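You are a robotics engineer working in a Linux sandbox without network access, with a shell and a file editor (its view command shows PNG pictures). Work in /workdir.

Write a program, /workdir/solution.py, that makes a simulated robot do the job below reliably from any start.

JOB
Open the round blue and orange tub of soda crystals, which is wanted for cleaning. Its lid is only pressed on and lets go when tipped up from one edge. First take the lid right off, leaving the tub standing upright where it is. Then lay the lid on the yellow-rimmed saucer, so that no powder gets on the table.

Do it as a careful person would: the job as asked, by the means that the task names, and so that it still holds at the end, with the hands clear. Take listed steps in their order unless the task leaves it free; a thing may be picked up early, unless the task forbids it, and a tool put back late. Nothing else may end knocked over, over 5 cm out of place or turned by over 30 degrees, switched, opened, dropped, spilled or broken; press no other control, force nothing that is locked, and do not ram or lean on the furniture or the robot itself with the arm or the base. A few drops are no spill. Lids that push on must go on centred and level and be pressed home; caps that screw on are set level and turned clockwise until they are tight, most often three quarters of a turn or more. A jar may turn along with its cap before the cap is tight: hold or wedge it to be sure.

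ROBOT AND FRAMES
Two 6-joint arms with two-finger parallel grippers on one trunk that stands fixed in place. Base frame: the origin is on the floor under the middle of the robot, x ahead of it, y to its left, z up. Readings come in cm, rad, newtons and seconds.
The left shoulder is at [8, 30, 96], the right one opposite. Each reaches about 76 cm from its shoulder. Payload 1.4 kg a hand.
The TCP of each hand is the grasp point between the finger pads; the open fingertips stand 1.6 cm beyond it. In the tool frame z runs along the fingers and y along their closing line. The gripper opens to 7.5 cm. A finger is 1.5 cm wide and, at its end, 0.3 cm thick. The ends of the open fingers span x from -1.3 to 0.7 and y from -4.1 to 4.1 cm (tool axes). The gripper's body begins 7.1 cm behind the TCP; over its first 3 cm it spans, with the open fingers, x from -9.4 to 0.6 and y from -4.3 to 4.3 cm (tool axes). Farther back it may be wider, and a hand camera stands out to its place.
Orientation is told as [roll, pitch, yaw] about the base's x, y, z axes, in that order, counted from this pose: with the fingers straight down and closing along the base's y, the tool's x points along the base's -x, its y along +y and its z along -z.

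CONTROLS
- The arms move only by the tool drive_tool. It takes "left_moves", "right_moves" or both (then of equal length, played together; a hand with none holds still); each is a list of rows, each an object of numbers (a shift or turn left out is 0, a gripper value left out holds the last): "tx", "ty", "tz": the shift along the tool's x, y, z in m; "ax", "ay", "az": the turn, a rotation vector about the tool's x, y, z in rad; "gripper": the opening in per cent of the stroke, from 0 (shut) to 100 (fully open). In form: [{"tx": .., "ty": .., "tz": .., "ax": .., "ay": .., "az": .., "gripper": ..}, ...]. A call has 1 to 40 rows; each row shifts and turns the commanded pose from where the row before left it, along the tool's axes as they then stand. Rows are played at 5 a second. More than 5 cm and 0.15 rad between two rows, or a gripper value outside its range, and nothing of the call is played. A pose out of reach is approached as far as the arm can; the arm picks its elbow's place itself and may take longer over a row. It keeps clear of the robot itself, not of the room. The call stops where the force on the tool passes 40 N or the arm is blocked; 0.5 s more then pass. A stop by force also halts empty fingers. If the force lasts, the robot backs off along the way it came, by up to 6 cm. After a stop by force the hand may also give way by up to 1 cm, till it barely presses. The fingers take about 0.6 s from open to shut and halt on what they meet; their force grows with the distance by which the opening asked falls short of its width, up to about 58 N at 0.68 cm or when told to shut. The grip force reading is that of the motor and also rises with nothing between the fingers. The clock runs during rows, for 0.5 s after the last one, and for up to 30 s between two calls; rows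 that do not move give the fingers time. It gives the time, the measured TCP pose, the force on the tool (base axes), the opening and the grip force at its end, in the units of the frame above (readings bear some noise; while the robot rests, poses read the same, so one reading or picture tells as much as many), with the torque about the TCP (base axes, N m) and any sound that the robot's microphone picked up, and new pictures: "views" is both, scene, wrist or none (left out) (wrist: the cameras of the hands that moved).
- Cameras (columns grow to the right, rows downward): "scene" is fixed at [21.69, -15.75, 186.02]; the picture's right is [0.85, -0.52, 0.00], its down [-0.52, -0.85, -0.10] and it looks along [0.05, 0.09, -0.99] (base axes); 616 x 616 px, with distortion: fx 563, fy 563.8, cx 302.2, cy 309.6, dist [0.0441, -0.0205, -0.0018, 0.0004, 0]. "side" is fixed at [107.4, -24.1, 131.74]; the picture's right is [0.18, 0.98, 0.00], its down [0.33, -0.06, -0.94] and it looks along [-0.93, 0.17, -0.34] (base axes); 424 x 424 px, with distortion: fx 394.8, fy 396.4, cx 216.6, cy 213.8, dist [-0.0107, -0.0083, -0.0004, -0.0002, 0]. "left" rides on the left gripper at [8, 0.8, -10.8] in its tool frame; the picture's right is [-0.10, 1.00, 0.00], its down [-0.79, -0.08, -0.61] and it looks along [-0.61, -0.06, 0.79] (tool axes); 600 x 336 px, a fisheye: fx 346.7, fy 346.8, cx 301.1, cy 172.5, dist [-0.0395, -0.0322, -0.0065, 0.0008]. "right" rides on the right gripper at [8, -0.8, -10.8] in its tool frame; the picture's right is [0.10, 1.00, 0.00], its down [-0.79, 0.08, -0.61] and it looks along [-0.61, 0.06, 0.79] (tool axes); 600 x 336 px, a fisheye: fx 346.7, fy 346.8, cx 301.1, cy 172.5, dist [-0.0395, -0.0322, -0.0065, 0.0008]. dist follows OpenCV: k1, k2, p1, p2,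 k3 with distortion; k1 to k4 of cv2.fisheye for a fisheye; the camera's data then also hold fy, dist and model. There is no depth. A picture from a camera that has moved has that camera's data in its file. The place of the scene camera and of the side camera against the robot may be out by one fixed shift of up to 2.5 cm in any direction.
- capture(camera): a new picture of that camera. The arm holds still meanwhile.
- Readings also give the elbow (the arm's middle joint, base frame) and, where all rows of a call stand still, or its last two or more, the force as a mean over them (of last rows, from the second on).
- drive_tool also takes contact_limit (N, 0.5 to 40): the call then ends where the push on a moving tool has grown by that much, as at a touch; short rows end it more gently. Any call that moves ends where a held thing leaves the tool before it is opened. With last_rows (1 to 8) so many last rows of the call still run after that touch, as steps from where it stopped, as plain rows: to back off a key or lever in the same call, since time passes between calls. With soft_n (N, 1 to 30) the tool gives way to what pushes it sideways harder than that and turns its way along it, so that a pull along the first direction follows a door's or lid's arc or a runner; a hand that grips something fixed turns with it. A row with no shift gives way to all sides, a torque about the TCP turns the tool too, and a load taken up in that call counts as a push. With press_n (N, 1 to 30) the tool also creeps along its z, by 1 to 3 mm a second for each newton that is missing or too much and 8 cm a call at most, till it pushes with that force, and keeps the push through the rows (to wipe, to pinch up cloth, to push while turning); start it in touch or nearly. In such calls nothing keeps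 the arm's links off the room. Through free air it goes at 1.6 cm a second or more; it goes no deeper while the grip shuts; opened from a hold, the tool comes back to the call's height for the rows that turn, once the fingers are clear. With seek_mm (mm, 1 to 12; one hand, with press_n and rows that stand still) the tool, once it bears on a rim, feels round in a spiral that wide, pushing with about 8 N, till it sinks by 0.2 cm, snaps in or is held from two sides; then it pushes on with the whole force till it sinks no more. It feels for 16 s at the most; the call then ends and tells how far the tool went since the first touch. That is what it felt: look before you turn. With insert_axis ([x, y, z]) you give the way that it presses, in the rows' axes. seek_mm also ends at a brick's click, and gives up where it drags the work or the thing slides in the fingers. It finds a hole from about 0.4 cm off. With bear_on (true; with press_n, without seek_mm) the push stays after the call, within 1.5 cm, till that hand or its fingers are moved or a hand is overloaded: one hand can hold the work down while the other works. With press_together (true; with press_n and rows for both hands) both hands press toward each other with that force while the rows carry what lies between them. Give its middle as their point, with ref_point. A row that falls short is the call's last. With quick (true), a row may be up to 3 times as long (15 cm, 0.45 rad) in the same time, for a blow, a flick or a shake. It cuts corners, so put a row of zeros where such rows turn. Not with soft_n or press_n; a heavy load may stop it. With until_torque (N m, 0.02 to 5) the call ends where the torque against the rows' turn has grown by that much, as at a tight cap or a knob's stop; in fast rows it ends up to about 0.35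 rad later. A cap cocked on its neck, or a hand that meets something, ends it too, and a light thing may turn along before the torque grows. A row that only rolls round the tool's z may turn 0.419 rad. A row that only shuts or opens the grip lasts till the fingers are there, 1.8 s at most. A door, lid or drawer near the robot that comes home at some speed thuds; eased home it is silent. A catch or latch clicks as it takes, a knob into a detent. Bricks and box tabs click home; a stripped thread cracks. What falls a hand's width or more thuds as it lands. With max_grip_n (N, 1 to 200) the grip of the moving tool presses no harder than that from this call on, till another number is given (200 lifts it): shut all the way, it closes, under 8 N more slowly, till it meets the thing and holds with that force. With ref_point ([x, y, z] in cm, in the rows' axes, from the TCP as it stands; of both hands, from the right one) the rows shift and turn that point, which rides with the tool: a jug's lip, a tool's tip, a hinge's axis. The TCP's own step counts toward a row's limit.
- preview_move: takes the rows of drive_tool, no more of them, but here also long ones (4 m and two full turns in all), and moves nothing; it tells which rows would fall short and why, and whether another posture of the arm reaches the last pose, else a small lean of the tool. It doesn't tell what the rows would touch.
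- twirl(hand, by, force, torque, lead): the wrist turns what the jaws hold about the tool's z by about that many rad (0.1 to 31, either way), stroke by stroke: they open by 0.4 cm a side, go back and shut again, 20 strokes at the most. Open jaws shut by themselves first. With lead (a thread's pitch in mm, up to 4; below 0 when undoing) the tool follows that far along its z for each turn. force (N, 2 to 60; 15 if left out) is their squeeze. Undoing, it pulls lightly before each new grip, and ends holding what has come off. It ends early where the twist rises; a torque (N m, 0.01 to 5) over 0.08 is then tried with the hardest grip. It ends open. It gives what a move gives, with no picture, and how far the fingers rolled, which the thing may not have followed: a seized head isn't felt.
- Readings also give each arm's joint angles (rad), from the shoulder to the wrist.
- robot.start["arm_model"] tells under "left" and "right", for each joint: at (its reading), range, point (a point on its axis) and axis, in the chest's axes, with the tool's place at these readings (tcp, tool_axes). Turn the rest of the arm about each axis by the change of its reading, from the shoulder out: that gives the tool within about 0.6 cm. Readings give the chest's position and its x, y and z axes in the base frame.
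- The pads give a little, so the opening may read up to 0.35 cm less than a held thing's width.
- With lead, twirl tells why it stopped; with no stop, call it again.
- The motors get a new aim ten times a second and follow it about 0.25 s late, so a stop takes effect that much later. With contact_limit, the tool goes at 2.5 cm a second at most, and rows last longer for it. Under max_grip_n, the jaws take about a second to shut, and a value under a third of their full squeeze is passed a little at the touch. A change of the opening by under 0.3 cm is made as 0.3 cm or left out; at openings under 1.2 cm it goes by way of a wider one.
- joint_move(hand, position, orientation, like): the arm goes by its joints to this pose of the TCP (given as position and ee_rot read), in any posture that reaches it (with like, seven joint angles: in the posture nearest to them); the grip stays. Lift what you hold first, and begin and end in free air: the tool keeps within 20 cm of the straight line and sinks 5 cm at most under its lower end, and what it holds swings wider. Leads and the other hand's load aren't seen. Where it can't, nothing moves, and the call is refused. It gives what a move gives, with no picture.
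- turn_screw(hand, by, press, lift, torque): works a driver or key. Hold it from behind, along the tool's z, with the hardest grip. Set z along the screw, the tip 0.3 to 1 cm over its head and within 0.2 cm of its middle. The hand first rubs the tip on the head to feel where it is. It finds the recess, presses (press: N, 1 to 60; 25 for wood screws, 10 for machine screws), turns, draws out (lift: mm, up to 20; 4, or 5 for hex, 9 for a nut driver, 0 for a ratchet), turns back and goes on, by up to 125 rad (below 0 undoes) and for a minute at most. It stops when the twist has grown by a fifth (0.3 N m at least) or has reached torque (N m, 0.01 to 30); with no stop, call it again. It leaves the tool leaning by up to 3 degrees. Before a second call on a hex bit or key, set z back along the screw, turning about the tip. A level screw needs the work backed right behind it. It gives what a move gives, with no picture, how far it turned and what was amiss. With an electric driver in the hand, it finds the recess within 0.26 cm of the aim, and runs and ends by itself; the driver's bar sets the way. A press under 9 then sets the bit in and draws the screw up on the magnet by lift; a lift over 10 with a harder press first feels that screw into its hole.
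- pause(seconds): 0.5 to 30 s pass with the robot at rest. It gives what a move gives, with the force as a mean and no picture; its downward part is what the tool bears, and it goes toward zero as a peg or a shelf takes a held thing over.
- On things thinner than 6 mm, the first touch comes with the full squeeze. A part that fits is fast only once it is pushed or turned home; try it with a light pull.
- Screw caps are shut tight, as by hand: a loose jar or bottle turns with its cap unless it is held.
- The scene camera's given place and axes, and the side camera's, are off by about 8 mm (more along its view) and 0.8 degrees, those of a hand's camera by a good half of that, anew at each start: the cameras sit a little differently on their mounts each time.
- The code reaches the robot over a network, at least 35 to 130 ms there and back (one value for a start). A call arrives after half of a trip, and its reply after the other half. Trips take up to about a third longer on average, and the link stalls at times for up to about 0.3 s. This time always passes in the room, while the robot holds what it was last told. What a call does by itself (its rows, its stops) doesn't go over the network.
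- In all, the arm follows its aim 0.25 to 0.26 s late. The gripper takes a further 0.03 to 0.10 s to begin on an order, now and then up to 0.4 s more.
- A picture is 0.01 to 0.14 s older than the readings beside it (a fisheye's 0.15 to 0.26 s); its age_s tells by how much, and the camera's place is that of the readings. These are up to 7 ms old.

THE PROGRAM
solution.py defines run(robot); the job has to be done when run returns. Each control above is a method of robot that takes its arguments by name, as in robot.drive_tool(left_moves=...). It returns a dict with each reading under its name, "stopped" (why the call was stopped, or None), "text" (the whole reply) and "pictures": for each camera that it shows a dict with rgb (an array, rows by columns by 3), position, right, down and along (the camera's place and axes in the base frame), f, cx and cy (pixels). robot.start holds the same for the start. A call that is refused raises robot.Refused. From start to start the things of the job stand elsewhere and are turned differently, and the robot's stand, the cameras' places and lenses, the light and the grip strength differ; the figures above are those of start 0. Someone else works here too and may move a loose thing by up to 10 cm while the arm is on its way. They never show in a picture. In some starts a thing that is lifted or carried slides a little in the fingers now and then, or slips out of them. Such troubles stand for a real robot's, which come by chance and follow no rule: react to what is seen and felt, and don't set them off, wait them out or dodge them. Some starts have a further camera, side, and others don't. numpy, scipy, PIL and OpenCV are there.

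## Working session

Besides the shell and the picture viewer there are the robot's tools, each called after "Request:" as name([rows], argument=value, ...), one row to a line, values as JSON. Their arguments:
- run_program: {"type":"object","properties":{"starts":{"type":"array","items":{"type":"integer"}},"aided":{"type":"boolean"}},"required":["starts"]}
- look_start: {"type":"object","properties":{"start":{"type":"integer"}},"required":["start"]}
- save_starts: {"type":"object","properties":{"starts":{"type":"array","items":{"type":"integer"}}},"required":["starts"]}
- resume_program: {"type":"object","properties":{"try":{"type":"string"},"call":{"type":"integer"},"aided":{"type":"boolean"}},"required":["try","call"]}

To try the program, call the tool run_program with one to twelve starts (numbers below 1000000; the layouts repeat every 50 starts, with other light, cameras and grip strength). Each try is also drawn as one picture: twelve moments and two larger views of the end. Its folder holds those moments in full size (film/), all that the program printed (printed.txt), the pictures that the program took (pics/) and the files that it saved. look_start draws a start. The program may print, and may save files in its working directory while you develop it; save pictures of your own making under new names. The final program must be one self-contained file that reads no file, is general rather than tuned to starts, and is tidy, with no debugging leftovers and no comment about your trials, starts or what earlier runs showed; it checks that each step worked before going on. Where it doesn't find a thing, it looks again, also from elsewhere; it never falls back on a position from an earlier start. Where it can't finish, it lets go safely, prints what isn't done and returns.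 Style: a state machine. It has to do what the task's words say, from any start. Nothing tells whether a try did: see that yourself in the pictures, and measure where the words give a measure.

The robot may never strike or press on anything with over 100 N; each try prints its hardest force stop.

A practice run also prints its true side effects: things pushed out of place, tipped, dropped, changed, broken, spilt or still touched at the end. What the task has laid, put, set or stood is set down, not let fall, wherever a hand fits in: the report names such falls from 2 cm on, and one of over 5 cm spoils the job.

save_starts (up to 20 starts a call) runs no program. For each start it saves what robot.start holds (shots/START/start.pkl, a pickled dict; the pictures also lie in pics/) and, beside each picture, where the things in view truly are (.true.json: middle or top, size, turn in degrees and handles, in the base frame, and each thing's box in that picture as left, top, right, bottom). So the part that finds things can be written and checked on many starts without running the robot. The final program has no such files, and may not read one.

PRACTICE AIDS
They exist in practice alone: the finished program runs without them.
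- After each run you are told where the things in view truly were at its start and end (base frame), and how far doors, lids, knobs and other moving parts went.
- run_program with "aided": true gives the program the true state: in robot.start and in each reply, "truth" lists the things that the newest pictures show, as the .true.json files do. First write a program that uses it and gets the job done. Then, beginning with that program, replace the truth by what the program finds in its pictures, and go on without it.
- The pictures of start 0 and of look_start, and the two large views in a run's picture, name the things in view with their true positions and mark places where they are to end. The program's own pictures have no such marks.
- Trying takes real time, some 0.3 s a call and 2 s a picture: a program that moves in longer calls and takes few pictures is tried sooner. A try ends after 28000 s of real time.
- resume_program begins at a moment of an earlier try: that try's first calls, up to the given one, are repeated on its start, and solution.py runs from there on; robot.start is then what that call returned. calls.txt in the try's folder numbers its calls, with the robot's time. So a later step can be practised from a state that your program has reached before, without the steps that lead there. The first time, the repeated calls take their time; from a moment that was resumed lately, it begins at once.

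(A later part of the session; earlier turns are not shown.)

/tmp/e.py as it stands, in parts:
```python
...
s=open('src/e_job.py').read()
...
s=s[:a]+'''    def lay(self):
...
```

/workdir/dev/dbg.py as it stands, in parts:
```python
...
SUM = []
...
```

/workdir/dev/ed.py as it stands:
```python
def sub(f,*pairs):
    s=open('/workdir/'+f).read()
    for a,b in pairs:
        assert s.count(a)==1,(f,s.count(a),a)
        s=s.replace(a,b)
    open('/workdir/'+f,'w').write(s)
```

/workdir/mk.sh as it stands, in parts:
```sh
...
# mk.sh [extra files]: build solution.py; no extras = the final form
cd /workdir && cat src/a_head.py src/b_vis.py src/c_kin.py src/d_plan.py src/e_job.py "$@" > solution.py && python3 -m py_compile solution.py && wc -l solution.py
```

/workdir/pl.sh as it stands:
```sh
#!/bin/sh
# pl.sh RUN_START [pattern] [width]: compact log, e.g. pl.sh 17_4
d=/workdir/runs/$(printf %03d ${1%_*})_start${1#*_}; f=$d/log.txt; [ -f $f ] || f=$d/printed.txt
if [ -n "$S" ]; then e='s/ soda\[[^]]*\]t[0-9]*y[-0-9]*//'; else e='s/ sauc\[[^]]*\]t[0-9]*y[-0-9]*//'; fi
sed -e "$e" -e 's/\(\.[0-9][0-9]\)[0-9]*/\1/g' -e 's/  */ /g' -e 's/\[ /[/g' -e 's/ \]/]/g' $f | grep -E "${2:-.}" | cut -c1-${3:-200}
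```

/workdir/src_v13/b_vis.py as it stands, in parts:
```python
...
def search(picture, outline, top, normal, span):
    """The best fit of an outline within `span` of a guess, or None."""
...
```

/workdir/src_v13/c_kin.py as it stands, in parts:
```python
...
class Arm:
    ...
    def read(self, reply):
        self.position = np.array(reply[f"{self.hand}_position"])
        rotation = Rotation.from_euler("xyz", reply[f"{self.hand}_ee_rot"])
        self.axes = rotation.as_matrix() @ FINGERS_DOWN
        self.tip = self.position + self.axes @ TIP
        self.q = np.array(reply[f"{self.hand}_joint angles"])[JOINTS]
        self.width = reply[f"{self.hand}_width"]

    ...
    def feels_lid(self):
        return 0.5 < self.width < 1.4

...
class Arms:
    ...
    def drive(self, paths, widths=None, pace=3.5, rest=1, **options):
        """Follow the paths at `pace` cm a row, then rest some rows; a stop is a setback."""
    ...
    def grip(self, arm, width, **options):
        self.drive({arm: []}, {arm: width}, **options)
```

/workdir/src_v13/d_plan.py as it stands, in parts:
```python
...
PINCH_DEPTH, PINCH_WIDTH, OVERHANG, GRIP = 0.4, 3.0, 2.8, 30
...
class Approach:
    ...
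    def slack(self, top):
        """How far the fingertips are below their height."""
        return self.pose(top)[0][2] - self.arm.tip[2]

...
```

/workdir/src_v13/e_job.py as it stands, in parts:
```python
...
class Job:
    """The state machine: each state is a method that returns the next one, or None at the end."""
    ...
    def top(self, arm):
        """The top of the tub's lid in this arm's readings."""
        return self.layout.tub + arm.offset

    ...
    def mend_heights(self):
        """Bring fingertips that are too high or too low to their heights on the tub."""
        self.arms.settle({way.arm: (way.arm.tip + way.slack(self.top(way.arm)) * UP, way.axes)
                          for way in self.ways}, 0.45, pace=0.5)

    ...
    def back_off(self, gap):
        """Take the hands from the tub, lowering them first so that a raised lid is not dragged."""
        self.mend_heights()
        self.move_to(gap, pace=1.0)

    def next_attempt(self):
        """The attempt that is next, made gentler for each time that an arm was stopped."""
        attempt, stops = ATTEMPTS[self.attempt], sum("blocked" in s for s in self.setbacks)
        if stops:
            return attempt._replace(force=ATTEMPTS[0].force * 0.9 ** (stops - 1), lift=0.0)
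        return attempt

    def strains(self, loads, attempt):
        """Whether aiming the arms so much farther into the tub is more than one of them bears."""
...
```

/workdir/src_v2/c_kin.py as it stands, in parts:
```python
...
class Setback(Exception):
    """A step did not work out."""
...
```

```bash
cd /workdir; for s in 46 96; do ./pl.sh 59_$s '^[a-z!]|PLAN|SQUEEZE|POPPED|STOP|lid_gap|#[0-9]+ t' 200 | awk '/^(pry)/{p=1} /^(unclamp)/{exit} p||/PLAN|SQUEEZE/'; done; cat dev/t64.py; cat dev/t10.py | head -40
```

```text
 PLAN [65.28 -10.41 98.39] [41.62 18.74 89.19] left in -90 hd -70 dip -4 s0.98 off[0. 0. 0.] | right in 60 hd 60 dip 36 s0.00 off[0. 0. 0.] [np.float64(0.2), np.float64(0.0)]
 PLAN [65.28 -10.41 98.39] [41.62 18.74 89.19] left in -95 hd -65 dip -2 s0.98 off[-3.66 -2.1 2.99] | right in 65 hd 65 dip 36 s0.00 off[-1.48 -1.13 1.92] [np.float64(0.1), np.float64(0.0)]
 SQUEEZE 12.0 [(array([-2., -11., -1.]), 0.72), (array([1., 11., -2.]), 0.66)]
pry
 #25 t38 | l [62.7 -7.13 99.88] e[4.77 5.86 -2.4] w0.81 F[5 9 -4] m0.54 soda[63.4,-12.0,94.0]t0y131 lid[63.4,-12.0,99.2]t0y131
 #27 t40 | l [62.76 -7.13 99.83] e[4.82 5.86 -2.44] w2.82 F[1 12 -2] m0.54 soda[63.4,-12.1,94.0]t0y131 lid[63.4,-12.1,99.4]t2y132
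 lid_gap 0.35
 #29 t41 | l [62.69 -7.31 98.71] e[4.77 5.71 0.12] w0.45 F[1 11 3] m0.58 soda[63.4,-12.1,94.0]t0y131 lid[63.4,-12.1,99.3]t0y133
 POPPED True 12.0
 PLAN [65.04 -10.67 96.56] [41.4 18.87 87.36] left in -95 hd -65 dip -6 s-0.99 off[0. 0. 0.] | right in 65 hd 65 dip 36 s0.00 off[0. 0. 0.] [np.float64(0.4), np.float64(0.0)]
 PLAN [65.04 -10.67 96.56] [41.4 18.87 87.36] left in -100 hd -70 dip -6 s-0.99 off[-2.46 -2.35 4.77] | right in 60 hd 60 dip 36 s0.00 off[-1.32 -0.77 3.75] [np.float64(0.3), np.float64(0.0)]
 SQUEEZE 12.0 [(array([-2., -11., -2.]), 0.62), (array([4., 12., -4.]), 0.7)]
pry
 #25 t38 | l [63.49 -7.01 99.57] e[4.04 4.9 -1.38] w0.93 F[-2 12 -2] m0.26 soda[63.4,-11.9,94.0]t0y131 lid[63.4,-11.9,99.2]t0y131
 #27 t40 | l [63.54 -7.07 99.47] e[4.08 4.84 -1.47] w2.64 F[7 10 -2] m0.27 soda[63.5,-12.0,94.0]t0y131 lid[63.5,-12.0,99.5]t2y131
 lid_gap 0.39
 #29 t41 | l [63.49 -7.26 98.38] e[4.03 4.73 0.24] w0.47 F[-11 14 2] m0.28 soda[63.5,-12.1,94.0]t0y132 lid[63.5,-12.0,99.5]t2y131
 POPPED True 12.0
exec(open('/workdir/dev/dv.py').read())
import re
def rows(pat):
  for d in sorted(sum([glob.glob('runs/'+p) for p in pat],[])):
    try: J=pickle.load(open(d+'/joints.pkl','rb')); L=open(d+'/log.txt').read().split('\n'); F=pickle.load(open(d+'/fits.pkl','rb'))
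    except Exception: continue
    s=pickle.load(open(f"shots/{int(d.split('start')[1])%50}/start.pkl",'rb')); K={h:Kinematics(s,h) for h in HANDS}
    for i,l in enumerate(L):
        if l!='pry': continue
        blk=[]
        for x in L[i+1:]:
            if re.fullmatch('[a-z_]+',x): break
            blk.append(x)
        ns=[int(m[1]) for x in blk if (m:=re.match(r'  #(\d+) t',x))]; res=[x for x in blk if 'POPPED' in x]
        if not res: continue
        j=[x for x in J if x['n']==ns[0]][0]; f=[x for x in F if x['n']==ns[0]+1]
        if not f: continue
        top,nrm,found,share=f[0]['fit']; k=K[j['hand']]; p,R=k.pose(j['q'])
        ws=[float(re.search(r' w([\d.]+)',x)[1]) for x in blk if re.match(r'  #\d+ t',x)]
        tl=[int(m[1]) for x in blk if re.match(r'  #\d+ t',x) and (m:=re.search(r'soda\[.*?\]t(\d+)',x))]
        c=R.T@(top-p); n=R.T@nrm; sg=np.sign(n[1]); w=ws[0]
        def at(y,x):
            P=np.array([x,y,1.55]); dep=(c-P)@n; rad=c-dep*n-P; return np.linalg.norm(rad)-wall_radius(dep),unit(rad),dep
        g=[[at(u*sg*w/2,x)[0] for x in (-0.75,0.45)] for u in (-1,1)]; xi=int(np.argmin(g[0])); _,inw,dep=at(-sg*w/2,(-0.75,0.45)[xi])
        N=unit(inw+0.05*n)
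        j2=[x for x in J if x['n']==ns[1]][0]; dz=(k.pose(j2['q'])[0]-p)@nrm; dl=(k.pose(j2['q'])[0]-p)@np.cross(nrm,inw)
        yield dict(run=d[5:].replace('_start','_'),Q=float(res[0].split()[-1]),ok='True' in res[0],sx=np.degrees(np.arcsin(N[0])),ly=-sg*np.degrees(np.arcsin(N[1])),sway=np.degrees(np.arcsin(n[0]))*1,gap=min(g[0]),rec=min(g[1])-min(g[0]),dep=dep,dz=dz,dw=ws[1]-w,dl=dl,tilt=tl[1] if len(tl)>1 else -1,share=share)
if __name__=='__main__':
    last=None
    for r in rows(sys.argv[1:]):
        print(f"{r['run'] if r['run']!=last else '':8s} Q{r['Q']:2.0f}{'+' if r['ok'] else ' '} nx{r['sx']:4.0f} lean{r['ly']:5.1f} upx{r['sway']:4.0f} gap{r['gap']:5.2f} rec{r['rec']:5.2f} dep{r['dep']:.1f} up{r['dz']+r['dw']/2:5.2f} low{r['dz']-r['dw']/2:5.2f} lat{r['dl']:5.2f} t{r['tilt']}"); last=r['run']
exec(open('dev/dv.py').read()); exec(open('src/d_plan.py').read())
class A: solve=Arm.solve
np.seterr(all="ignore")
def desc(a,lay):
    tip,R=a.pose(lay.tub); q=a.arm.kin.solve(tip-a.arm.lean@R@TIP,a.arm.lean@R); g=a.give(q)*18; c,r=a.arm.kin.balls(q)
    lo=(c[1:,2]-r[1:]).min()-88.6
    ram=t.get('ramekin'); rm=np.maximum(np.hypot(*(c-ram)[:,:2].T)-4.2,c[:,2]-93.1)-r
    return f"{a.arm.hand[0]} p{np.degrees(azimuth_of(a.push+1e-3*a.ahead)):4.0f} h{np.degrees(azimuth_of(R[:,2])):4.0f} d{-np.degrees(np.arcsin(R[2,2])):3.0f} s{R[2,1]:4.1f} m{a.arm.kin.margin(q):.2f} Q{18/a.arm.kin.strain(q,q+g):.0f} c{a.hardship(lay):.1f} lo{lo:.1f} ram{rm.min():3.0f}"
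ims=[]
for i in (map(int,sys.argv[1:]) if sys.argv[1:] else range(36)):
    s=pickle.load(open(f'shots/{i}/start.pkl','rb'))
    t={}
    for f in glob.glob(f'shots/{i}/pics/*.true.json'): t.update({x['name']:np.array(x['centre']) for x in json.load(open(f))['things']})
    t.setdefault('ramekin',np.array([200.,0,0]))
    arms=[]
    for h in HANDS:
        a=A(); a.hand=h; a.kin=Kinematics(s,h); a.offset=np.zeros(3); a.lean=turn([0,-float(os.environ.get('LEAN',0)),0]); arms.append(a)
    tub,sau=t['lid']+.5*UP,t['saucer']+UP
    lay=Layout(tub,sau,Seating()); t0=time.time()
    try:
        p,b=plan_clamp(arms,lay,[]); n,=plan_pinch(arms,lay,[]); c,l=plan_lay(n.arm,lay,np.sign(n.axes[2,1]))
        print(f'{i:2d}',lay.tub[:2].round(),desc(p,lay),'|',desc(b,lay),'|',desc(n,lay)[:1],desc(n,lay)[8:30],f'lay{np.degrees(l.azimuth):.0f} c{c:.1f} {time.time()-t0:.0f}s')
    except Setback as e: print(i,lay.tub,e)
```

```bash
cd /workdir; python3 - <<'EOF'
exec(open('/workdir/dev/ed.py').read())
sub('src/c_kin.py',('return 0.5 < self.width < 1.4','return 0.6 < self.width < 1.4'))
sub('src/e_job.py',
('''        """Take the hands from the tub, lowering them first so that a raised lid is not dragged."""
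        self.mend_heights()
''','''        """Take the hands from the tub, lowering them first so that a raised lid is not dragged."""
        for way in self.ways:
            if way.arm.feels_lid():  # a prying finger that has passed the skirt shuts on the lid
                way.depth += way.slack(self.top(way.arm))
                way.width, self.lid_loose = PINCH_WIDTH, True
                self.arms.grip(way.arm, way.width)
        self.mend_heights()
'''),
('''        if stops:
            return attempt._replace(force=ATTEMPTS[0].force * 0.9 ** (stops - 1), lift=0.0)
        return attempt
''','''        if stops:
            first, share = ATTEMPTS[0], 0.9 ** (stops - 1)
            return attempt._replace(lag=share * first.lag, force=share * first.force, lift=0.0)
        return attempt
'''))
EOF
cat > dev/f_pass.py <<'EOF'

# fault injection: an over-long first stroke (finger passes the skirt); odd variants add a stop after it
import os, re
_m = re.search(r'start(\d+)', os.getcwd()); VARIANT, LAY = divmod(int(_m[1]), 50)
if VARIANT >= 20:
    SUM.append(f'pass{VARIANT % 2}')
    ATTEMPTS = (ATTEMPTS[1]._replace(stroke=4.2),) + ATTEMPTS[1:]
    if VARIANT % 2:
        _th = Job.lid_gap; _c = []
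        def lid_gap(s, arm):
            if not _c:
                _c.append(1); s.arms.drive({w.arm: [w.arm.q] for w in s.ways}); raise Setback('injected: blocked')
            return _th(s, arm)
        Job.lid_gap = lid_gap
EOF
./mk.sh dev/dbg.py dev/f_pass.py
```

```text
1586 solution.py
```

Request:
run_program(starts=[146,196,246,296,346,396,1001,1004,1009,1058,1064,1072], aided=true)

```text
start 146: the program ran to its end; ended at 205 s after 134 calls; force stops 0; side effects: none; picture: runs/060_start146/film.png
truly, at the start (base frame, cm): soda crystals tub middle [63.2, -12.0, 94.0], turned 133.0 degrees; lid middle [63.2, -12.0, 99.2], turned 133.0 degrees; saucer middle [40.6, 16.3, 89.5], turned -59.0 degrees; monitor power button middle [40.8, -81.6, 103.6], slid to -0.0 (shut 0.0, open 0.2); round stool seat middle [9.0, -56.0, 64.3], turned to -0.0 degrees (shut -1350.0, open 4050.0)
truly, at the end (base frame, cm): soda crystals tub middle [62.9, -11.7, 94.0], turned 129.0 degrees; lid middle [40.0, 15.2, 90.7], turned -129.0 degrees; saucer middle [40.5, 16.3, 89.5], turned -61.0 degrees; monitor power button middle [40.8, -81.6, 103.6], slid to -0.0 (shut 0.0, open 0.2); ramekin middle [65.0, -32.8, 90.9], turned -90.0 degrees
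truly, parts that move: monitor power button slides from 0 (shut) to 2 (open) mm: -0 at the start, -0 to -0 on the way, -0 at the end; round stool seat turns from -1350 (shut) to 4050 (open) degrees: -0 at the start, -0 to -0 on the way, -0 at the end
! pry: stopped in row 2 (left hand): the arm was blocked (hand on s
! E Q13+ lid off 1.2 z90.7 t6 n134

start 196: the program ran to its end; ended at 126 s after 76 calls; force stops 0; side effects: none; picture: runs/060_start196/film.png
truly, at the start (base frame, cm): soda crystals tub middle [63.2, -12.0, 94.0], turned 133.0 degrees; lid middle [63.2, -12.0, 99.2], turned 133.0 degrees; saucer middle [40.6, 16.3, 89.5], turned -59.0 degrees; monitor power button middle [40.8, -81.6, 103.6], slid to -0.0 (shut 0.0, open 0.2); round stool seat middle [9.0, -56.0, 64.3], turned to -0.0 degrees (shut -1350.0, open 4050.0)
truly, at the end (base frame, cm): soda crystals tub middle [63.8, -12.1, 94.0], turned 130.0 degrees; lid middle [40.3, 14.9, 90.8], turned -129.0 degrees; saucer middle [40.6, 16.4, 89.5], turned -58.0 degrees; monitor power button middle [40.8, -81.6, 103.6], slid to -0.0 (shut 0.0, open 0.2); ramekin middle [65.0, -32.8, 90.9], turned -90.0 degrees
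truly, parts that move: monitor power button slides from 0 (shut) to 2 (open) mm: -0 at the start, -0 to -0 on the way, -0 at the end; round stool seat turns from -1350 (shut) to 4050 (open) degrees: -0 at the start, -0 to -0 on the way, -0 at the end
! Q12+ lid off 1.5 z90.8 t9 n76

start 246: the program ran to its end; ended at 125 s after 80 calls; force stops 0; side effects: none; picture: runs/060_start246/film.png
truly, at the start (base frame, cm): soda crystals tub middle [63.2, -12.0, 94.0], turned 133.0 degrees; lid middle [63.2, -12.0, 99.2], turned 133.0 degrees; saucer middle [40.6, 16.3, 89.5], turned -59.0 degrees; monitor power button middle [40.8, -81.6, 103.6], slid to -0.0 (shut 0.0, open 0.2); round stool seat middle [9.0, -56.0, 64.3], turned to -0.0 degrees (shut -1350.0, open 4050.0)
truly, at the end (base frame, cm): soda crystals tub middle [64.0, -12.1, 94.0], turned 128.0 degrees; lid middle [40.7, 14.4, 90.7], turned -131.0 degrees; saucer middle [40.5, 15.9, 89.5], turned -59.0 degrees; monitor power button middle [40.8, -81.6, 103.6], slid to -0.0 (shut 0.0, open 0.2); ramekin middle [65.0, -32.8, 90.9], turned -90.0 degrees
truly, parts that move: monitor power button slides from 0 (shut) to 2 (open) mm: -0 at the start, -0 to -0 on the way, -0 at the end; round stool seat turns from -1350 (shut) to 4050 (open) degrees: -0 at the start, -0 to -0 on the way, -0 at the end
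! Q12+ lid off 1.5 z90.7 t6 n80

start 296: the program ran to its end; ended at 122 s after 76 calls; force stops 0; side effects: none; picture: runs/060_start296/film.png
truly, at the start (base frame, cm): soda crystals tub middle [63.2, -12.0, 94.0], turned 133.0 degrees; lid middle [63.2, -12.0, 99.2], turned 133.0 degrees; saucer middle [40.6, 16.3, 89.5], turned -59.0 degrees; monitor power button middle [40.8, -81.6, 103.6], slid to -0.0 (shut 0.0, open 0.2); round stool seat middle [9.0, -56.0, 64.3], turned to -0.0 degrees (shut -1350.0, open 4050.0)
truly, at the end (base frame, cm): soda crystals tub middle [63.9, -12.1, 94.0], turned 129.0 degrees; lid middle [40.4, 15.0, 90.8], turned -127.0 degrees; saucer middle [40.6, 16.4, 89.5], turned -58.0 degrees; monitor power button middle [40.8, -81.6, 103.6], slid to -0.0 (shut 0.0, open 0.2); ramekin middle [65.0, -32.8, 90.9], turned -90.0 degrees
truly, parts that move: monitor power button slides from 0 (shut) to 2 (open) mm: -0 at the start, -0 to -0 on the way, -0 at the end; round stool seat turns from -1350 (shut) to 4050 (open) degrees: -0 at the start, -0 to -0 on the way, -0 at the end
! Q12+ lid off 1.4 z90.8 t8 n76

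start 346: the program ran to its end; ended at 122 s after 77 calls; force stops 0; side effects: none; picture: runs/060_start346/film.png
truly, at the start (base frame, cm): soda crystals tub middle [63.2, -12.0, 94.0], turned 133.0 degrees; lid middle [63.2, -12.0, 99.2], turned 133.0 degrees; saucer middle [40.6, 16.3, 89.5], turned -59.0 degrees; monitor power button middle [40.8, -81.6, 103.6], slid to -0.0 (shut 0.0, open 0.2); round stool seat middle [9.0, -56.0, 64.3], turned to -0.0 degrees (shut -1350.0, open 4050.0)
truly, at the end (base frame, cm): soda crystals tub middle [63.8, -12.0, 94.0], turned 130.0 degrees; lid middle [39.9, 14.9, 90.8], turned -136.0 degrees; saucer middle [40.7, 16.6, 89.5], turned -58.0 degrees; monitor power button middle [40.8, -81.6, 103.6], slid to -0.0 (shut 0.0, open 0.2); ramekin middle [65.0, -32.8, 90.9], turned -90.0 degrees
truly, parts that move: monitor power button slides from 0 (shut) to 2 (open) mm: -0 at the start, -0 to -0 on the way, -0 at the end; round stool seat turns from -1350 (shut) to 4050 (open) degrees: -0 at the start, -0 to -0 on the way, -0 at the end
! Q12+ lid off 1.9 z90.8 t9 n77

start 396: the program ran to its end; ended at 121 s after 77 calls; force stops 0; side effects: none; picture: runs/060_start396/film.png
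truly, at the start (base frame, cm): soda crystals tub middle [63.2, -12.0, 94.0], turned 133.0 degrees; lid middle [63.2, -12.0, 99.2], turned 133.0 degrees; saucer middle [40.6, 16.3, 89.5], turned -59.0 degrees; monitor power button middle [40.8, -81.6, 103.6], slid to -0.0 (shut 0.0, open 0.2); round stool seat middle [9.0, -56.0, 64.3], turned to -0.0 degrees (shut -1350.0, open 4050.0)
truly, at the end (base frame, cm): soda crystals tub middle [63.8, -12.2, 94.0], turned 130.0 degrees; lid middle [40.7, 17.6, 90.7], turned -128.0 degrees; saucer middle [40.6, 16.3, 89.5], turned -59.0 degrees; monitor power button middle [40.8, -81.6, 103.6], slid to -0.0 (shut 0.0, open 0.2); ramekin middle [65.0, -32.8, 90.9], turned -90.0 degrees
truly, parts that move: monitor power button slides from 0 (shut) to 2 (open) mm: -0 at the start, -0 to -0 on the way, -0 at the end; round stool seat turns from -1350 (shut) to 4050 (open) degrees: -0 at the start, -0 to -0 on the way, -0 at the end
! Q12+ lid off 1.3 z90.7 t7 n77

start 1001: the program ran to its end; ended at 370 s after 197 calls; force stops 0; side effects: none; picture: runs/060_start1001/film.png
truly, at the start (base frame, cm): soda crystals tub middle [47.8, -18.1, 94.0], turned 87.0 degrees; lid middle [47.8, -18.1, 99.2], turned 87.0 degrees; saucer middle [40.7, 16.2, 89.5], turned 47.0 degrees; ramekin middle [53.0, -42.0, 90.9], turned -90.0 degrees; monitor power button middle [40.8, -81.6, 103.6], slid to -0.0 (shut 0.0, open 0.2); round stool seat middle [9.0, -56.0, 64.3], turned to -0.0 degrees (shut -1350.0, open 4050.0)
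truly, at the end (base frame, cm): soda crystals tub middle [49.7, -17.7, 94.0], turned 88.0 degrees; lid middle [40.3, 15.2, 90.7], turned 144.0 degrees; saucer middle [40.9, 16.4, 89.5], turned 48.0 degrees; ramekin middle [53.0, -42.0, 90.9], turned -90.0 degrees; monitor power button middle [40.8, -81.6, 103.6], slid to -0.0 (shut 0.0, open 0.2)
truly, parts that move: monitor power button slides from 0 (shut) to 2 (open) mm: -0 at the start, -0 to -0 on the way, -0 at the end; round stool seat turns from -1350 (shut) to 4050 (open) degrees: -0 at the start, -0 to -0 on the way, -0 at the end
! pinch: the fingers missed the lid's rim
! pinch: the tub and its lid are not where they were
! pinch: the fingers missed the lid's rim
! pinch: the fingers missed the lid's rim
! pinch: the tub and its lid are not where they were
! pinch: the fingers missed the lid's rim
! pass0 Q16+ lid off 1.3 z90.7 t6 n197

start 1004: the program ran to its end; ended at 126 s after 80 calls; force stops 0; side effects: none; picture: runs/060_start1004/film.png
truly, at the start (base frame, cm): soda crystals tub middle [36.4, -20.1, 94.0], turned 156.0 degrees; lid middle [36.4, -20.1, 99.2], turned 156.0 degrees; saucer middle [44.0, -3.9, 89.5], turned -93.0 degrees; ramekin middle [53.8, -42.0, 90.9], turned -90.0 degrees; monitor power button middle [40.8, -81.6, 103.6], slid to -0.0 (shut 0.0, open 0.2); round stool seat middle [9.0, -56.0, 64.3], turned to -0.0 degrees (shut -1350.0, open 4050.0)
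truly, at the end (base frame, cm): soda crystals tub middle [36.5, -20.7, 94.0], turned 152.0 degrees; lid middle [43.5, -2.6, 90.8], turned 160.0 degrees; saucer middle [43.9, -4.0, 89.5], turned -96.0 degrees; ramekin middle [53.8, -42.0, 90.9], turned -90.0 degrees
truly, parts that move: monitor power button slides from 0 (shut) to 2 (open) mm: -0 at the start, -0 to -0 on the way, -0 at the end; round stool seat turns from -1350 (shut) to 4050 (open) degrees: -0 at the start, -0 to -0 on the way, -0 at the end
! pass0 Q16+ lid off 1.5 z90.8 t5 n80

start 1009: the program ran to its end; ended at 131 s after 89 calls; force stops 0; side effects: none; picture: runs/060_start1009/film.png
truly, at the start (base frame, cm): soda crystals tub middle [53.3, -12.0, 94.0], turned 154.0 degrees; lid middle [53.3, -12.0, 99.2], turned 154.0 degrees; saucer middle [41.7, 7.6, 89.5], turned -49.0 degrees; monitor power button middle [40.8, -81.6, 103.6], slid to -0.0 (shut 0.0, open 0.2); ramekin middle [65.0, -45.7, 90.9], turned -90.0 degrees; round stool seat middle [9.0, -56.0, 64.3], turned to -0.0 degrees (shut -1350.0, open 4050.0)
truly, at the end (base frame, cm): soda crystals tub middle [53.7, -11.9, 94.0], turned 153.0 degrees; lid middle [41.2, 6.8, 90.7], turned -171.0 degrees; saucer middle [41.7, 7.9, 89.5], turned -47.0 degrees; monitor power button middle [40.8, -81.6, 103.6], slid to -0.0 (shut 0.0, open 0.2); ramekin middle [65.0, -45.7, 90.9], turned -90.0 degrees
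truly, parts that move: monitor power button slides from 0 (shut) to 2 (open) mm: -0 at the start, -0 to -0 on the way, -0 at the end; round stool seat turns from -1350 (shut) to 4050 (open) degrees: -0 at the start, -0 to -0 on the way, -0 at the end
! pass0 Q16+ lid off 1.2 z90.7 t4 n89

start 1058: the program ran to its end; ended at 169 s after 99 calls; force stops 0; side effects: none; picture: runs/060_start1058/film.png
truly, at the start (base frame, cm): soda crystals tub middle [52.5, -17.9, 94.0], turned -50.0 degrees; lid middle [52.5, -17.9, 99.2], turned -50.0 degrees; saucer middle [38.8, 21.9, 89.5], turned -80.0 degrees; monitor power button middle [40.8, -76.6, 103.6], slid to -0.0 (shut 0.0, open 0.2); round stool seat middle [9.0, -51.0, 64.3], turned to -0.0 degrees (shut -1350.0, open 4050.0)
truly, at the end (base frame, cm): soda crystals tub middle [52.1, -16.8, 94.0], turned -51.0 degrees; lid middle [38.9, 21.3, 90.7], turned 31.0 degrees; saucer middle [39.3, 22.6, 89.5], turned -81.0 degrees; monitor power button middle [40.8, -76.6, 103.6], slid to -0.0 (shut 0.0, open 0.2); ramekin middle [65.0, -32.8, 90.9], turned -90.0 degrees
truly, parts that move: monitor power button slides from 0 (shut) to 2 (open) mm: -0 at the start, -0 to -0 on the way, -0 at the end; round stool seat turns from -1350 (shut) to 4050 (open) degrees: -0 at the start, -0 to -0 on the way, -0 at the end
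! pry: injected: blocked
! pass1 E lid off 1.4 z90.7 t6 n99

start 1064: the program ran to its end; ended at 167 s after 108 calls; force stops 0; side effects: none; picture: runs/060_start1064/film.png
truly, at the start (base frame, cm): soda crystals tub middle [59.7, -5.0, 94.0], turned -139.0 degrees; lid middle [59.7, -5.0, 99.2], turned -139.0 degrees; saucer middle [43.5, 20.6, 89.5], turned -14.0 degrees; monitor power button middle [40.8, -81.6, 103.6], slid to -0.0 (shut 0.0, open 0.2); round stool seat middle [9.0, -56.0, 64.3], turned to -0.0 degrees (shut -1350.0, open 4050.0); ramekin middle [65.0, -36.8, 90.9], turned -90.0 degrees
truly, at the end (base frame, cm): soda crystals tub middle [59.2, -4.5, 94.0], turned -142.0 degrees; lid middle [43.3, 19.9, 90.7], turned -94.0 degrees; saucer middle [44.0, 20.8, 89.5], turned -15.0 degrees; monitor power button middle [40.8, -81.6, 103.6], slid to -0.0 (shut 0.0, open 0.2); ramekin middle [65.0, -36.8, 90.9], turned -90.0 degrees
truly, parts that move: monitor power button slides from 0 (shut) to 2 (open) mm: -0 at the start, -0 to -0 on the way, -0 at the end; round stool seat turns from -1350 (shut) to 4050 (open) degrees: -0 at the start, -0 to -0 on the way, -0 at the end
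! pry: injected: blocked
! pass1 E lid off 1.1 z90.7 t5 n108

start 1072: the program ran to its end; ended at 122 s after 79 calls; force stops 0; side effects: none; picture: runs/060_start1072/film.png
truly, at the start (base frame, cm): soda crystals tub middle [45.8, -10.9, 94.0], turned 82.0 degrees; lid middle [45.8, -10.9, 99.2], turned 82.0 degrees; saucer middle [54.1, 17.3, 89.5], turned -142.0 degrees; round stool seat middle [14.0, -56.0, 64.3], turned to -0.0 degrees (shut -1350.0, open 4050.0); ramekin middle [70.0, -31.2, 90.9], turned -90.0 degrees
truly, at the end (base frame, cm): soda crystals tub middle [46.3, -11.7, 94.0], turned 78.0 degrees; lid middle [53.1, 17.5, 90.7], turned 108.0 degrees; saucer middle [54.2, 16.8, 89.5], turned -145.0 degrees; ramekin middle [70.0, -31.2, 90.9], turned -90.0 degrees
truly, parts that move: round stool seat turns from -1350 (shut) to 4050 (open) degrees: -0 at the start, -0 to -0 on the way, -0 at the end
! pry: injected: blocked
! pass1 lid off 1.3 z90.7 t5 n79
```

```bash
cd /workdir; for s in 1001 1004 1009 1058 1064 1072; do echo "== $s"; ./pl.sh 60_$s '^[a-z!]|POPPED|STOP|lid_gap|#[0-9]+ t' 260 | sed -e 's/ e\[[^]]*\]//g' -e 's/ F\[[^]]*\] m[-0-9.]*//g' -e 's/ | r \[[^]]*\] w7[.0-9]*//' | awk '/^(pry)/{p=1} /^(survey)/{if(p)exit} p'; done
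```

```text
== 1001
pry
 #26 t36 | l [48.11 -13.8 99.67] w0.97 soda[47.9,-18.2,94.0]t0y86 lid[47.9,-18.2,99.2]t0y86
 #28 t37 | l [48.24 -13.66 101.16] w4.83 soda[47.9,-18.4,94.0]t0y86 lid[48.0,-18.3,99.4]t1y87
 lid_gap 0.15
 #30 t39 | l [48.16 -13.88 100.89] w0.86 soda[47.9,-18.4,94.0]t0y86 lid[48.0,-18.1,101.0]t19y86
 POPPED True 16.5
unclamp
 #31 t41 | l [48.63 -13.38 100.8] w0.84 soda[47.9,-18.4,94.0]t0y86 lid[48.0,-18.1,100.9]t18y87
 #32 t42 | l [48.69 -13.36 100.7] w2.94 soda[47.9,-18.4,94.0]t0y86 lid[48.0,-18.2,99.6]t3y86
 #33 t44 | l [48.64 -10.43 100.35] w2.94 soda[47.9,-18.4,94.0]t0y86 lid[48.1,-18.1,99.6]t5y86
== 1004
pry
 #25 t41 | l [39.87 -17.2 99.01] w0.96 soda[36.5,-20.2,94.0]t0y155 lid[36.5,-20.2,99.2]t0y155
 #27 t43 | l [39.98 -17.23 100.22] w4.74 soda[36.5,-20.3,94.0]t0y154 lid[36.5,-20.3,99.4]t1y154
 lid_gap 0.19
 #29 t45 | l [39.82 -17.29 100.36] w0.89 soda[36.4,-20.3,94.0]t0y154 lid[36.5,-20.2,100.3]t12y152
 POPPED True 16.5
unclamp
 #30 t47 | l [40.47 -16.86 100.19] w0.89 soda[36.4,-20.3,94.0]t0y154 lid[36.6,-20.2,100.3]t12y152
 #31 t48 | l [40.49 -16.9 99.57] w2.96 soda[36.4,-20.3,94.0]t0y154 lid[36.5,-20.3,99.4]t2y152
 #32 t50 | l [40.57 -16.78 99.48] w2.96 soda[36.4,-20.3,94.0]t0y154 lid[36.5,-20.3,99.4]t2y152
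 #33 t51 | l [40.48 -16.83 99.84] w2.96 soda[36.4,-20.3,94.0]t0y154 lid[36.5,-20.3,99.4]t2y152
 #34 t53 | l [41.76 -14.06 100.27] w2.96 soda[36.4,-20.3,94.0]t0y154 lid[36.5,-20.3,99.3]t0y153
== 1009
pry
 #31 t44 | l [53.49 -8.05 100.45] w0.88 soda[53.4,-11.9,94.0]t0y152 lid[53.4,-11.9,99.2]t0y152
 #33 t46 | l [53.45 -7.92 102.05] w4.77 soda[53.4,-12.0,94.0]t0y152 lid[53.5,-12.0,99.5]t2y155
 lid_gap 0.51
 #35 t47 | l [53.42 -8.18 101.74] w0.86 soda[53.4,-12.1,94.0]t0y152 lid[53.5,-12.1,99.5]t3y155
 POPPED True 16.5
unclamp
 #36 t50 | l [53.8 -7.5 101.68] w0.86 soda[53.4,-12.1,94.0]t0y152 lid[53.5,-12.1,99.6]t4y155
 #37 t51 | l [53.92 -7.53 101.08] w2.96 soda[53.4,-12.1,94.0]t0y152 lid[53.4,-12.1,99.5]t3y155
 #38 t53 | l [54.15 -7.4 100.81] w2.96 soda[53.4,-12.1,94.0]t0y152 lid[53.4,-12.1,99.5]t3y155
 #39 t54 | l [54.01 -7.57 100.94] w2.96 soda[53.4,-12.1,94.0]t0y152 lid[53.4,-12.1,99.5]t3y155
 #40 t55 | l [53.99 -7.42 101.66] w2.96 soda[53.4,-12.1,94.0]t0y152 lid[53.4,-12.1,99.5]t3y155
 #41 t57 | l [53.79 -4.49 102.24] w2.96 soda[53.4,-12.1,94.0]t0y152 lid[53.5,-12.1,99.3]t0y155
== 1058
pry
 #46 t75 | l [51.73 -12.25 99.17] w0.85 soda[51.5,-16.6,94.0]t0y-51 lid[51.5,-16.6,99.2]t0y-51
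 #48 t77 | l [51.77 -12.15 99.55] w4.92 soda[51.6,-16.7,94.0]t0y-51 lid[51.6,-16.4,100.5]t7y-50
 #49 t78 | l [52.19 -11.6 99.37] w4.94 soda[51.6,-16.7,94.0]t0y-51 lid[51.6,-16.4,100.5]t7y-50
! pry: injected: blocked
recover
 #50 t79 | l [52.09 -11.72 99.52] w0.46 soda[51.6,-16.7,94.0]t0y-51 lid[51.5,-16.5,99.6]t4y-50
 #51 t80 soda[51.6,-16.7,94.0]t0y-51 lid[51.5,-16.5,99.6]t4y-50
 #52 t82 | l [52.23 -11.74 99.07] w0.46 soda[51.6,-16.7,94.0]t0y-51 lid[51.5,-16.5,99.6]t4y-50
 #53 t84 | l [52.91 -6.48 97.99] w0.46 soda[51.6,-16.7,94.0]t0y-51 lid[51.5,-16.5,99.6]t4y-50
== 1064
pry
 #52 t73 | l [60.01 0.4 97.82] w0.87 soda[58.6,-4.3,94.0]t0y-141 lid[58.6,-4.3,99.2]t0y-141
 #54 t74 | l [60.23 0.51 99.56] w5.10 soda[58.7,-4.4,94.0]t0y-141 lid[58.7,-4.3,99.3]t0y-141
 #55 t76 | l [60.67 1.11 99.45] w5.13 soda[58.7,-4.4,94.0]t0y-141 lid[58.7,-4.4,99.4]t0y-141
! pry: injected: blocked
recover
 #56 t77 | l [60.65 1.04 99.5] w0.87 soda[58.7,-4.4,94.0]t0y-141 lid[58.7,-4.4,99.5]t2y-141
 #57 t78 soda[58.7,-4.4,94.0]t0y-141 lid[58.7,-4.4,99.5]t2y-141
 #58 t79 | l [60.62 1.07 99.71] w2.94 soda[58.7,-4.4,94.0]t0y-141 lid[58.7,-4.4,99.3]t0y-141
 #59 t81 | l [60.69 5.92 99.22] w2.97 soda[58.7,-4.4,94.0]t0y-141 lid[58.7,-4.4,99.3]t0y-141
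== 1072
pry
 #24 t40 | l [48.86 -6.4 96.7] w0.82 soda[46.0,-11.0,94.0]t0y80 lid[46.0,-11.0,99.2]t0y80
 #26 t41 | l [49.09 -6.42 97.91] w5.17 soda[46.1,-11.2,94.0]t0y80 lid[46.1,-11.2,99.5]t2y80
 #27 t42 | l [49.56 -6.07 97.71] w5.17 soda[46.1,-11.2,94.0]t0y80 lid[46.1,-11.2,99.5]t2y80
! pry: injected: blocked
recover
 #28 t44 | l [49.55 -6.16 98.43] w0.87 soda[46.1,-11.2,94.0]t0y80 lid[46.1,-11.2,99.6]t4y79
 #29 t45 soda[46.1,-11.2,94.0]t0y80 lid[46.1,-11.2,99.6]t4y79
 #30 t46 | l [49.61 -6.11 98.68] w2.96 soda[46.1,-11.2,94.0]t0y80 lid[46.1,-11.2,99.5]t3y79
 #31 t47 soda[46.1,-11.2,94.0]t0y80 lid[46.1,-11.2,99.3]t0y80
 #32 t49 | l [49.93 -0.94 98.17] w2.96 soda[46.1,-11.2,94.0]t0y80 lid[46.1,-11.2,99.3]t0y80
```

```bash
cd /workdir; ./pl.sh 60_1001 '^[a-z!]|PLAN|seating|locate|discs|#[0-9]+ t' 260 | sed -e 's/ F\[[^]]*\] m[-0-9.]*//g' | awk '/^(sight_lid)/{p=1} /^(free)/{exit} p' | grep -v "| r.*| r\|| l.*| r" | head -105
```

```text
sight_lid
 PLAN [49.75 -19.22 101.37] [41.58 15.92 92.17] right in 45 hd 45 dip 2 s1.00 off[-2.02 1.55 -0.87] [0. 0. 0.]
 #38 t58 | r [39.16 -24.06 109.99] e[0.25 -0.36 -0.] w7.51 soda[47.9,-18.4,94.0]t0y86 lid[48.1,-18.1,99.6]t5y86
 seating [-0.15 -0.04 0.51] [-4.79 -1.19 -0.07]
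 locate [47.62 -16.99 102.78]
 PLAN [49.75 -19.22 101.37] [41.58 15.92 92.17] right in 45 hd 45 dip 2 s1.00 off[-2.13 2.23 1.41] [-0.15 -0.04 0.51]
 #40 t62 | r [38.92 -23.1 111.81] e[0.14 -0.11 -0.47] w3.02 soda[47.9,-18.4,94.0]t0y86 lid[48.1,-18.1,99.6]t5y86
 seating [0. 0.15 0.26] [0.06 2.69 -0.31]
 locate [47.16 -17.67 101.66]
 #42 t66 | r [41.47 -23.5 100.87] e[0.06 -0.21 0.46] w3.02 soda[47.9,-18.4,94.0]t0y86 lid[48.1,-18.1,99.6]t5y86
pinch
 locate [46.16 -17.94 101.94]
 #44 t68 | r [40.86 -23.01 101.1] e[0.05 -0.13 -0.25] w3.02 soda[47.9,-18.4,94.0]t0y86 lid[48.1,-18.1,99.6]t5y86
 locate [46.29 -17.92 102.12]
 #46 t71 | r [41.74 -22.41 101.08] e[-0.27 0.01 0.08] w3.02 soda[47.9,-18.4,94.0]t0y86 lid[48.1,-18.1,99.6]t5y86
 #47 t72 | r [42.36 -21.86 101.21] e[-0.4 -0.11 0.13] w3.02 soda[48.1,-18.2,94.0]t0y85 lid[48.2,-17.9,99.6]t5y86
 #48 t74 | r [42.74 -21.85 101.51] e[-0.03 -0.09 0.41] w0.00 soda[48.4,-18.0,94.0]t0y85 lid[48.8,-17.5,99.6]t6y84
! pinch: the fingers missed the lid's rim
recover
 #49 t75 | r [42.78 -21.79 102.79] e[0.02 -0.05 1.65] w2.97 soda[48.4,-18.0,94.0]t0y85 lid[48.8,-17.5,99.6]t6y84
 #50 t77 | r [42.74 -21.74 102.69] e[0.05 -0.07 2.62] w2.94 soda[48.4,-18.0,94.0]t0y85 lid[48.8,-17.5,99.6]t6y84
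 #51 t78 | r [42.74 -21.75 102.68] e[0.06 -0.07 2.58] w2.94 soda[48.4,-18.0,94.0]t0y85 lid[48.8,-17.5,99.6]t6y84
 #52 t78 | r [42.74 -21.75 102.69] e[0.06 -0.1 2.64] w2.94 soda[48.4,-18.0,94.0]t0y85 lid[48.8,-17.5,99.6]t6y84
 #53 t80 | r [42.74 -21.75 102.69] e[0.07 -0.13 2.6] w2.94 soda[48.4,-18.0,94.0]t0y85 lid[48.8,-17.5,99.6]t6y84
 #54 t82 | r [38.27 -25.49 100.98] e[0.12 0.05 -0.08] w3.00 soda[48.4,-18.0,94.0]t0y85 lid[48.8,-17.5,99.6]t6y84
survey
 discs [(array([53.5, -21.8]), 6.38, 1.33, 49), (array([40.8, 16.]), 6.88, 1.29, 2)]
sight_lid
 PLAN [50.68 -18.76 101.37] [41.58 15.92 92.17] right in 30 hd 30 dip 2 s1.00 off[-4.39 0.84 0.75] [0. 0. 0.]
 #59 t94 | r [34.38 -22.22 113.61] e[0.19 -0.07 0.1] w7.51 soda[48.4,-18.0,94.0]t0y85 lid[48.8,-17.5,99.6]t6y84
 seating [-0.15 0.03 0.57] [-5.47 0.98 -0.16]
 locate [49.36 -17.06 104.32]
 PLAN [50.68 -18.76 101.37] [41.58 15.92 92.17] right in -15 hd -15 dip 2 s-1.00 off[-1.32 1.69 2.94] [-0.15 0.03 0.57]
 #61 t103 | r [36.6 -17.34 115.68] e[0.07 -0.2 -0.04] w3.00 soda[48.4,-18.0,94.0]t0y85 lid[48.8,-17.5,99.6]t6y84
 seating [0. 0. 0.] [0. 0. 0.]
 locate [47.48 -16.36 102.74]
 PLAN [50.68 -18.76 101.37] [41.58 15.92 92.17] right in -7 hd -7 dip 2 s-1.00 off[-3.2 2.39 1.37] [0. 0. 0.]
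 #63 t106 | r [34.84 -17.19 114.09] e[0.17 -0.09 -0.04] w3.00 soda[48.4,-18.0,94.0]t0y85 lid[48.8,-17.5,99.6]t6y84
 seating [-0.04 0.15 0.24] [-0.59 2.23 0.05]
 locate [47.47 -16.83 102.85]
 #65 t110 | r [39.31 -15.65 102.28] e[-0.15 0.13 0.3] w3.00 soda[48.4,-18.0,94.0]t0y85 lid[48.8,-17.5,99.6]t6y84
pinch
 locate None
! pinch: the tub and its lid are not where they were
recover
 #67 t113 | r [39.31 -15.66 102.27] e[-0.15 0.12 0.29] w3.00 soda[48.4,-18.0,94.0]t0y85 lid[48.8,-17.5,99.6]t6y84
 #68 t114 | r [36.6 -15.38 102.3] e[0.18 0.15 -0.15] w3.00 soda[48.4,-18.0,94.0]t0y85 lid[48.8,-17.5,99.6]t6y84
survey
 discs [(array([53.5, -21.8]), 6.38, 1.32, 49), (array([40.8, 16.]), 6.88, 1.28, 2)]
sight_lid
 PLAN [50.68 -18.76 101.37] [41.58 15.92 92.17] right in 7 hd 7 dip 2 s-1.00 off[-3.2 1.92 1.48] [0. 0. 0.]
 #73 t128 | r [33.3 -21.55 116.35] e[0.03 -0.01 0.2] w7.48 soda[48.4,-18.0,94.0]t0y85 lid[48.8,-17.5,99.6]t6y84
 seating [0. 0. 0.] [0. 0. 0.]
 locate [47.67 -16.28 104.24]
 PLAN [50.68 -18.76 101.37] [41.58 15.92 92.17] right in 30 hd 30 dip 2 s1.00 off[-3.01 2.47 2.87] [0. 0. 0.]
 #75 t137 | r [33.68 -21.38 117.18] e[0.14 -0.16 -0.35] w2.97 soda[48.4,-18.0,94.0]t0y85 lid[48.8,-17.5,99.6]t6y84
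 seating [0. 0. 0.] [0. 0. 0.]
 locate [48.28 -16.62 103.72]
 #77 t142 | r [41.19 -20.73 103.21] e[-0.05 -0.1 0.39] w2.97 soda[48.4,-18.0,94.0]t0y85 lid[48.8,-17.5,99.6]t6y84
pinch
 locate [46.45 -17.58 103.3]
 #79 t144 | r [39.94 -21.27 103.32] e[0.02 -0. 0.01] w2.97 soda[48.4,-18.0,94.0]t0y85 lid[48.8,-17.5,99.6]t6y84
 #80 t145 | r [40.06 -21.17 102.88] e[-0.16 0.06 0.15] w2.97 soda[48.4,-18.0,94.0]t0y85 lid[48.8,-17.5,99.6]t6y84
 locate [46.57 -17.7 103.33]
 #82 t148 | r [40.98 -20.85 102.87] e[-0.23 0.03 0.14] w2.97 soda[48.4,-18.0,94.0]t0y85 lid[48.8,-17.5,99.6]t6y84
 #83 t150 | r [41.92 -20.4 102.81] e[-0.36 -0.05 -0.16] w2.97 soda[48.5,-18.0,94.0]t0y85 lid[48.9,-17.5,99.6]t6y84
 #84 t152 | r [41.98 -20.37 102.6] e[-0.3 -0.02 -0.36] w0.00 soda[48.7,-17.8,94.0]t0y86 lid[49.1,-17.4,99.6]t6y84
! pinch: the fingers missed the lid's rim
recover
 #85 t153 | r [41.99 -20.36 102.75] e[-0.29 -0.01 -0.21] w3.00 soda[48.7,-17.8,94.0]t0y86 lid[49.1,-17.3,99.6]t6y84
 #86 t155 | r [37.04 -22.99 102.89] e[0.18 0.17 0.05] w3.00 soda[48.7,-17.8,94.0]t0y86 lid[49.1,-17.3,99.6]t6y84
survey
 discs [(array([53.8, -21.5]), 6.38, 1.32, 47), (array([40.8, 16.]), 6.88, 1.28, 2)]
sight_lid
 PLAN [50.91 -18.52 101.37] [41.58 15.92 92.17] right in 45 hd 45 dip 2 s1.00 off[-4.34 0.83 1.96] [0. 0. 0.]
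 #91 t167 | r [37.91 -23.93 112.83] e[0.18 -0.22 0.01] w7.51 soda[48.7,-17.8,94.0]t0y86 lid[49.1,-17.3,99.6]t6y84
 seating [0. 0. 0.] [0. 0. 0.]
 locate [48.36 -16.53 102.51]
 PLAN [50.91 -18.52 101.37] [41.58 15.92 92.17] right in 7 hd 7 dip 2 s-1.00 off[-2.54 2. 1.14] [0. 0. 0.]
 #93 t176 | r [38.42 -19.84 112.01] e[0.21 0.04 0.01] w3.10 soda[48.7,-17.8,94.0]t0y86 lid[49.1,-17.3,99.6]t6y84
 seating [0. 0. 0.] [0. 0. 0.]
 locate [47.42 -16.44 104.07]
 #95 t180 | r [39.34 -17.36 103.35] e[0.09 0.16 0.22] w3.10 soda[48.7,-17.8,94.0]t0y86 lid[49.1,-17.3,99.6]t6y84
pinch
 locate [46.6 -17.16 103.79]
 #97 t182 | r [39.29 -18.05 103.43] e[0.08 0.26 0.2] w3.10 soda[48.7,-17.8,94.0]t0y86 lid[49.1,-17.3,99.6]t6y84
 locate [46.28 -17.69 103.98]
 #99 t184 | r [39.08 -18.65 103.35] e[0.04 0.14 0.24] w3.10 soda[48.7,-17.8,94.0]t0y86 lid[49.1,-17.3,99.6]t6y84
 locate [46.13 -17.84 102.5]
 #101 t186 | r [38.91 -18.65 101.36] e[0.09 0.15 0.4] w3.10 soda[48.7,-17.8,94.0]t0y86 lid[49.1,-17.3,99.6]t6y84
 #102 t187 | r [38.97 -18.73 100.97] e[-0.03 0.04 -0.] w3.10 soda[48.7,-17.8,94.0]t0y86 lid[49.1,-17.3,99.6]t6y84
 #103 t188 | r [38.9 -18.63 101.66] e[0.02 0.04 -0.29] w3.10 soda[48.7,-17.8,94.0]t0y86 lid[49.1,-17.3,99.6]t6y84
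 #104 t189 | r [38.95 -18.81 101.46] e[0.04 0.11 0.3] w3.10 soda[48.7,-17.8,94.0]t0y86 lid[49.1,-17.3,99.6]t6y84
 #105 t190 | r [39.83 -18.59 101.55] e[-0.17 -0.1 0.1] w3.10 soda[48.7,-17.8,94.0]t0y86 lid[49.1,-17.3,99.6]t6y84
 #106 t191 | r [39.76 -18.64 101.95] e[-0.04 -0.08 -0.23] w3.10 soda[48.7,-17.8,94.0]t0y86 lid[49.1,-17.3,99.6]t6y84
 #107 t193 | r [40.88 -18.62 101.8] e[-0.22 -0.24 0.14] w3.10 soda[49.0,-17.8,94.0]t0y86 lid[49.5,-17.3,99.6]t6y85
 #108 t195 | r [40.99 -18.53 102.02] e[-0.11 -0.16 0.34] w0.00 soda[49.3,-17.8,94.0]t0y87 lid[49.7,-17.2,99.6]t6y86
! pinch: the fingers missed the lid's rim
recover
 #109 t196 | r [40.98 -18.51 101.97] e[-0.12 -0.14 0.29] w3.00 soda[49.3,-17.8,94.0]t0y87 lid[49.7,-17.2,99.6]t6y86
 #110 t198 | r [35.78 -18.67 102.41] e[0.08 0.06 -0.19] w3.00 soda[49.3,-17.8,94.0]t0y87 lid[49.7,-17.2,99.6]t6y86
survey
 discs [(array([54.5, -21.2]), 6.38, 1.33, 44), (array([40.8, 16.]), 6.88, 1.28, 2)]
sight_lid
 PLAN [51.6 -18.29 101.37] [41.58 15.92 92.17] right in -7 hd -7 dip 2 s-1.00 off[-5.47 0.45 1.12] [0. 0. 0.]
```

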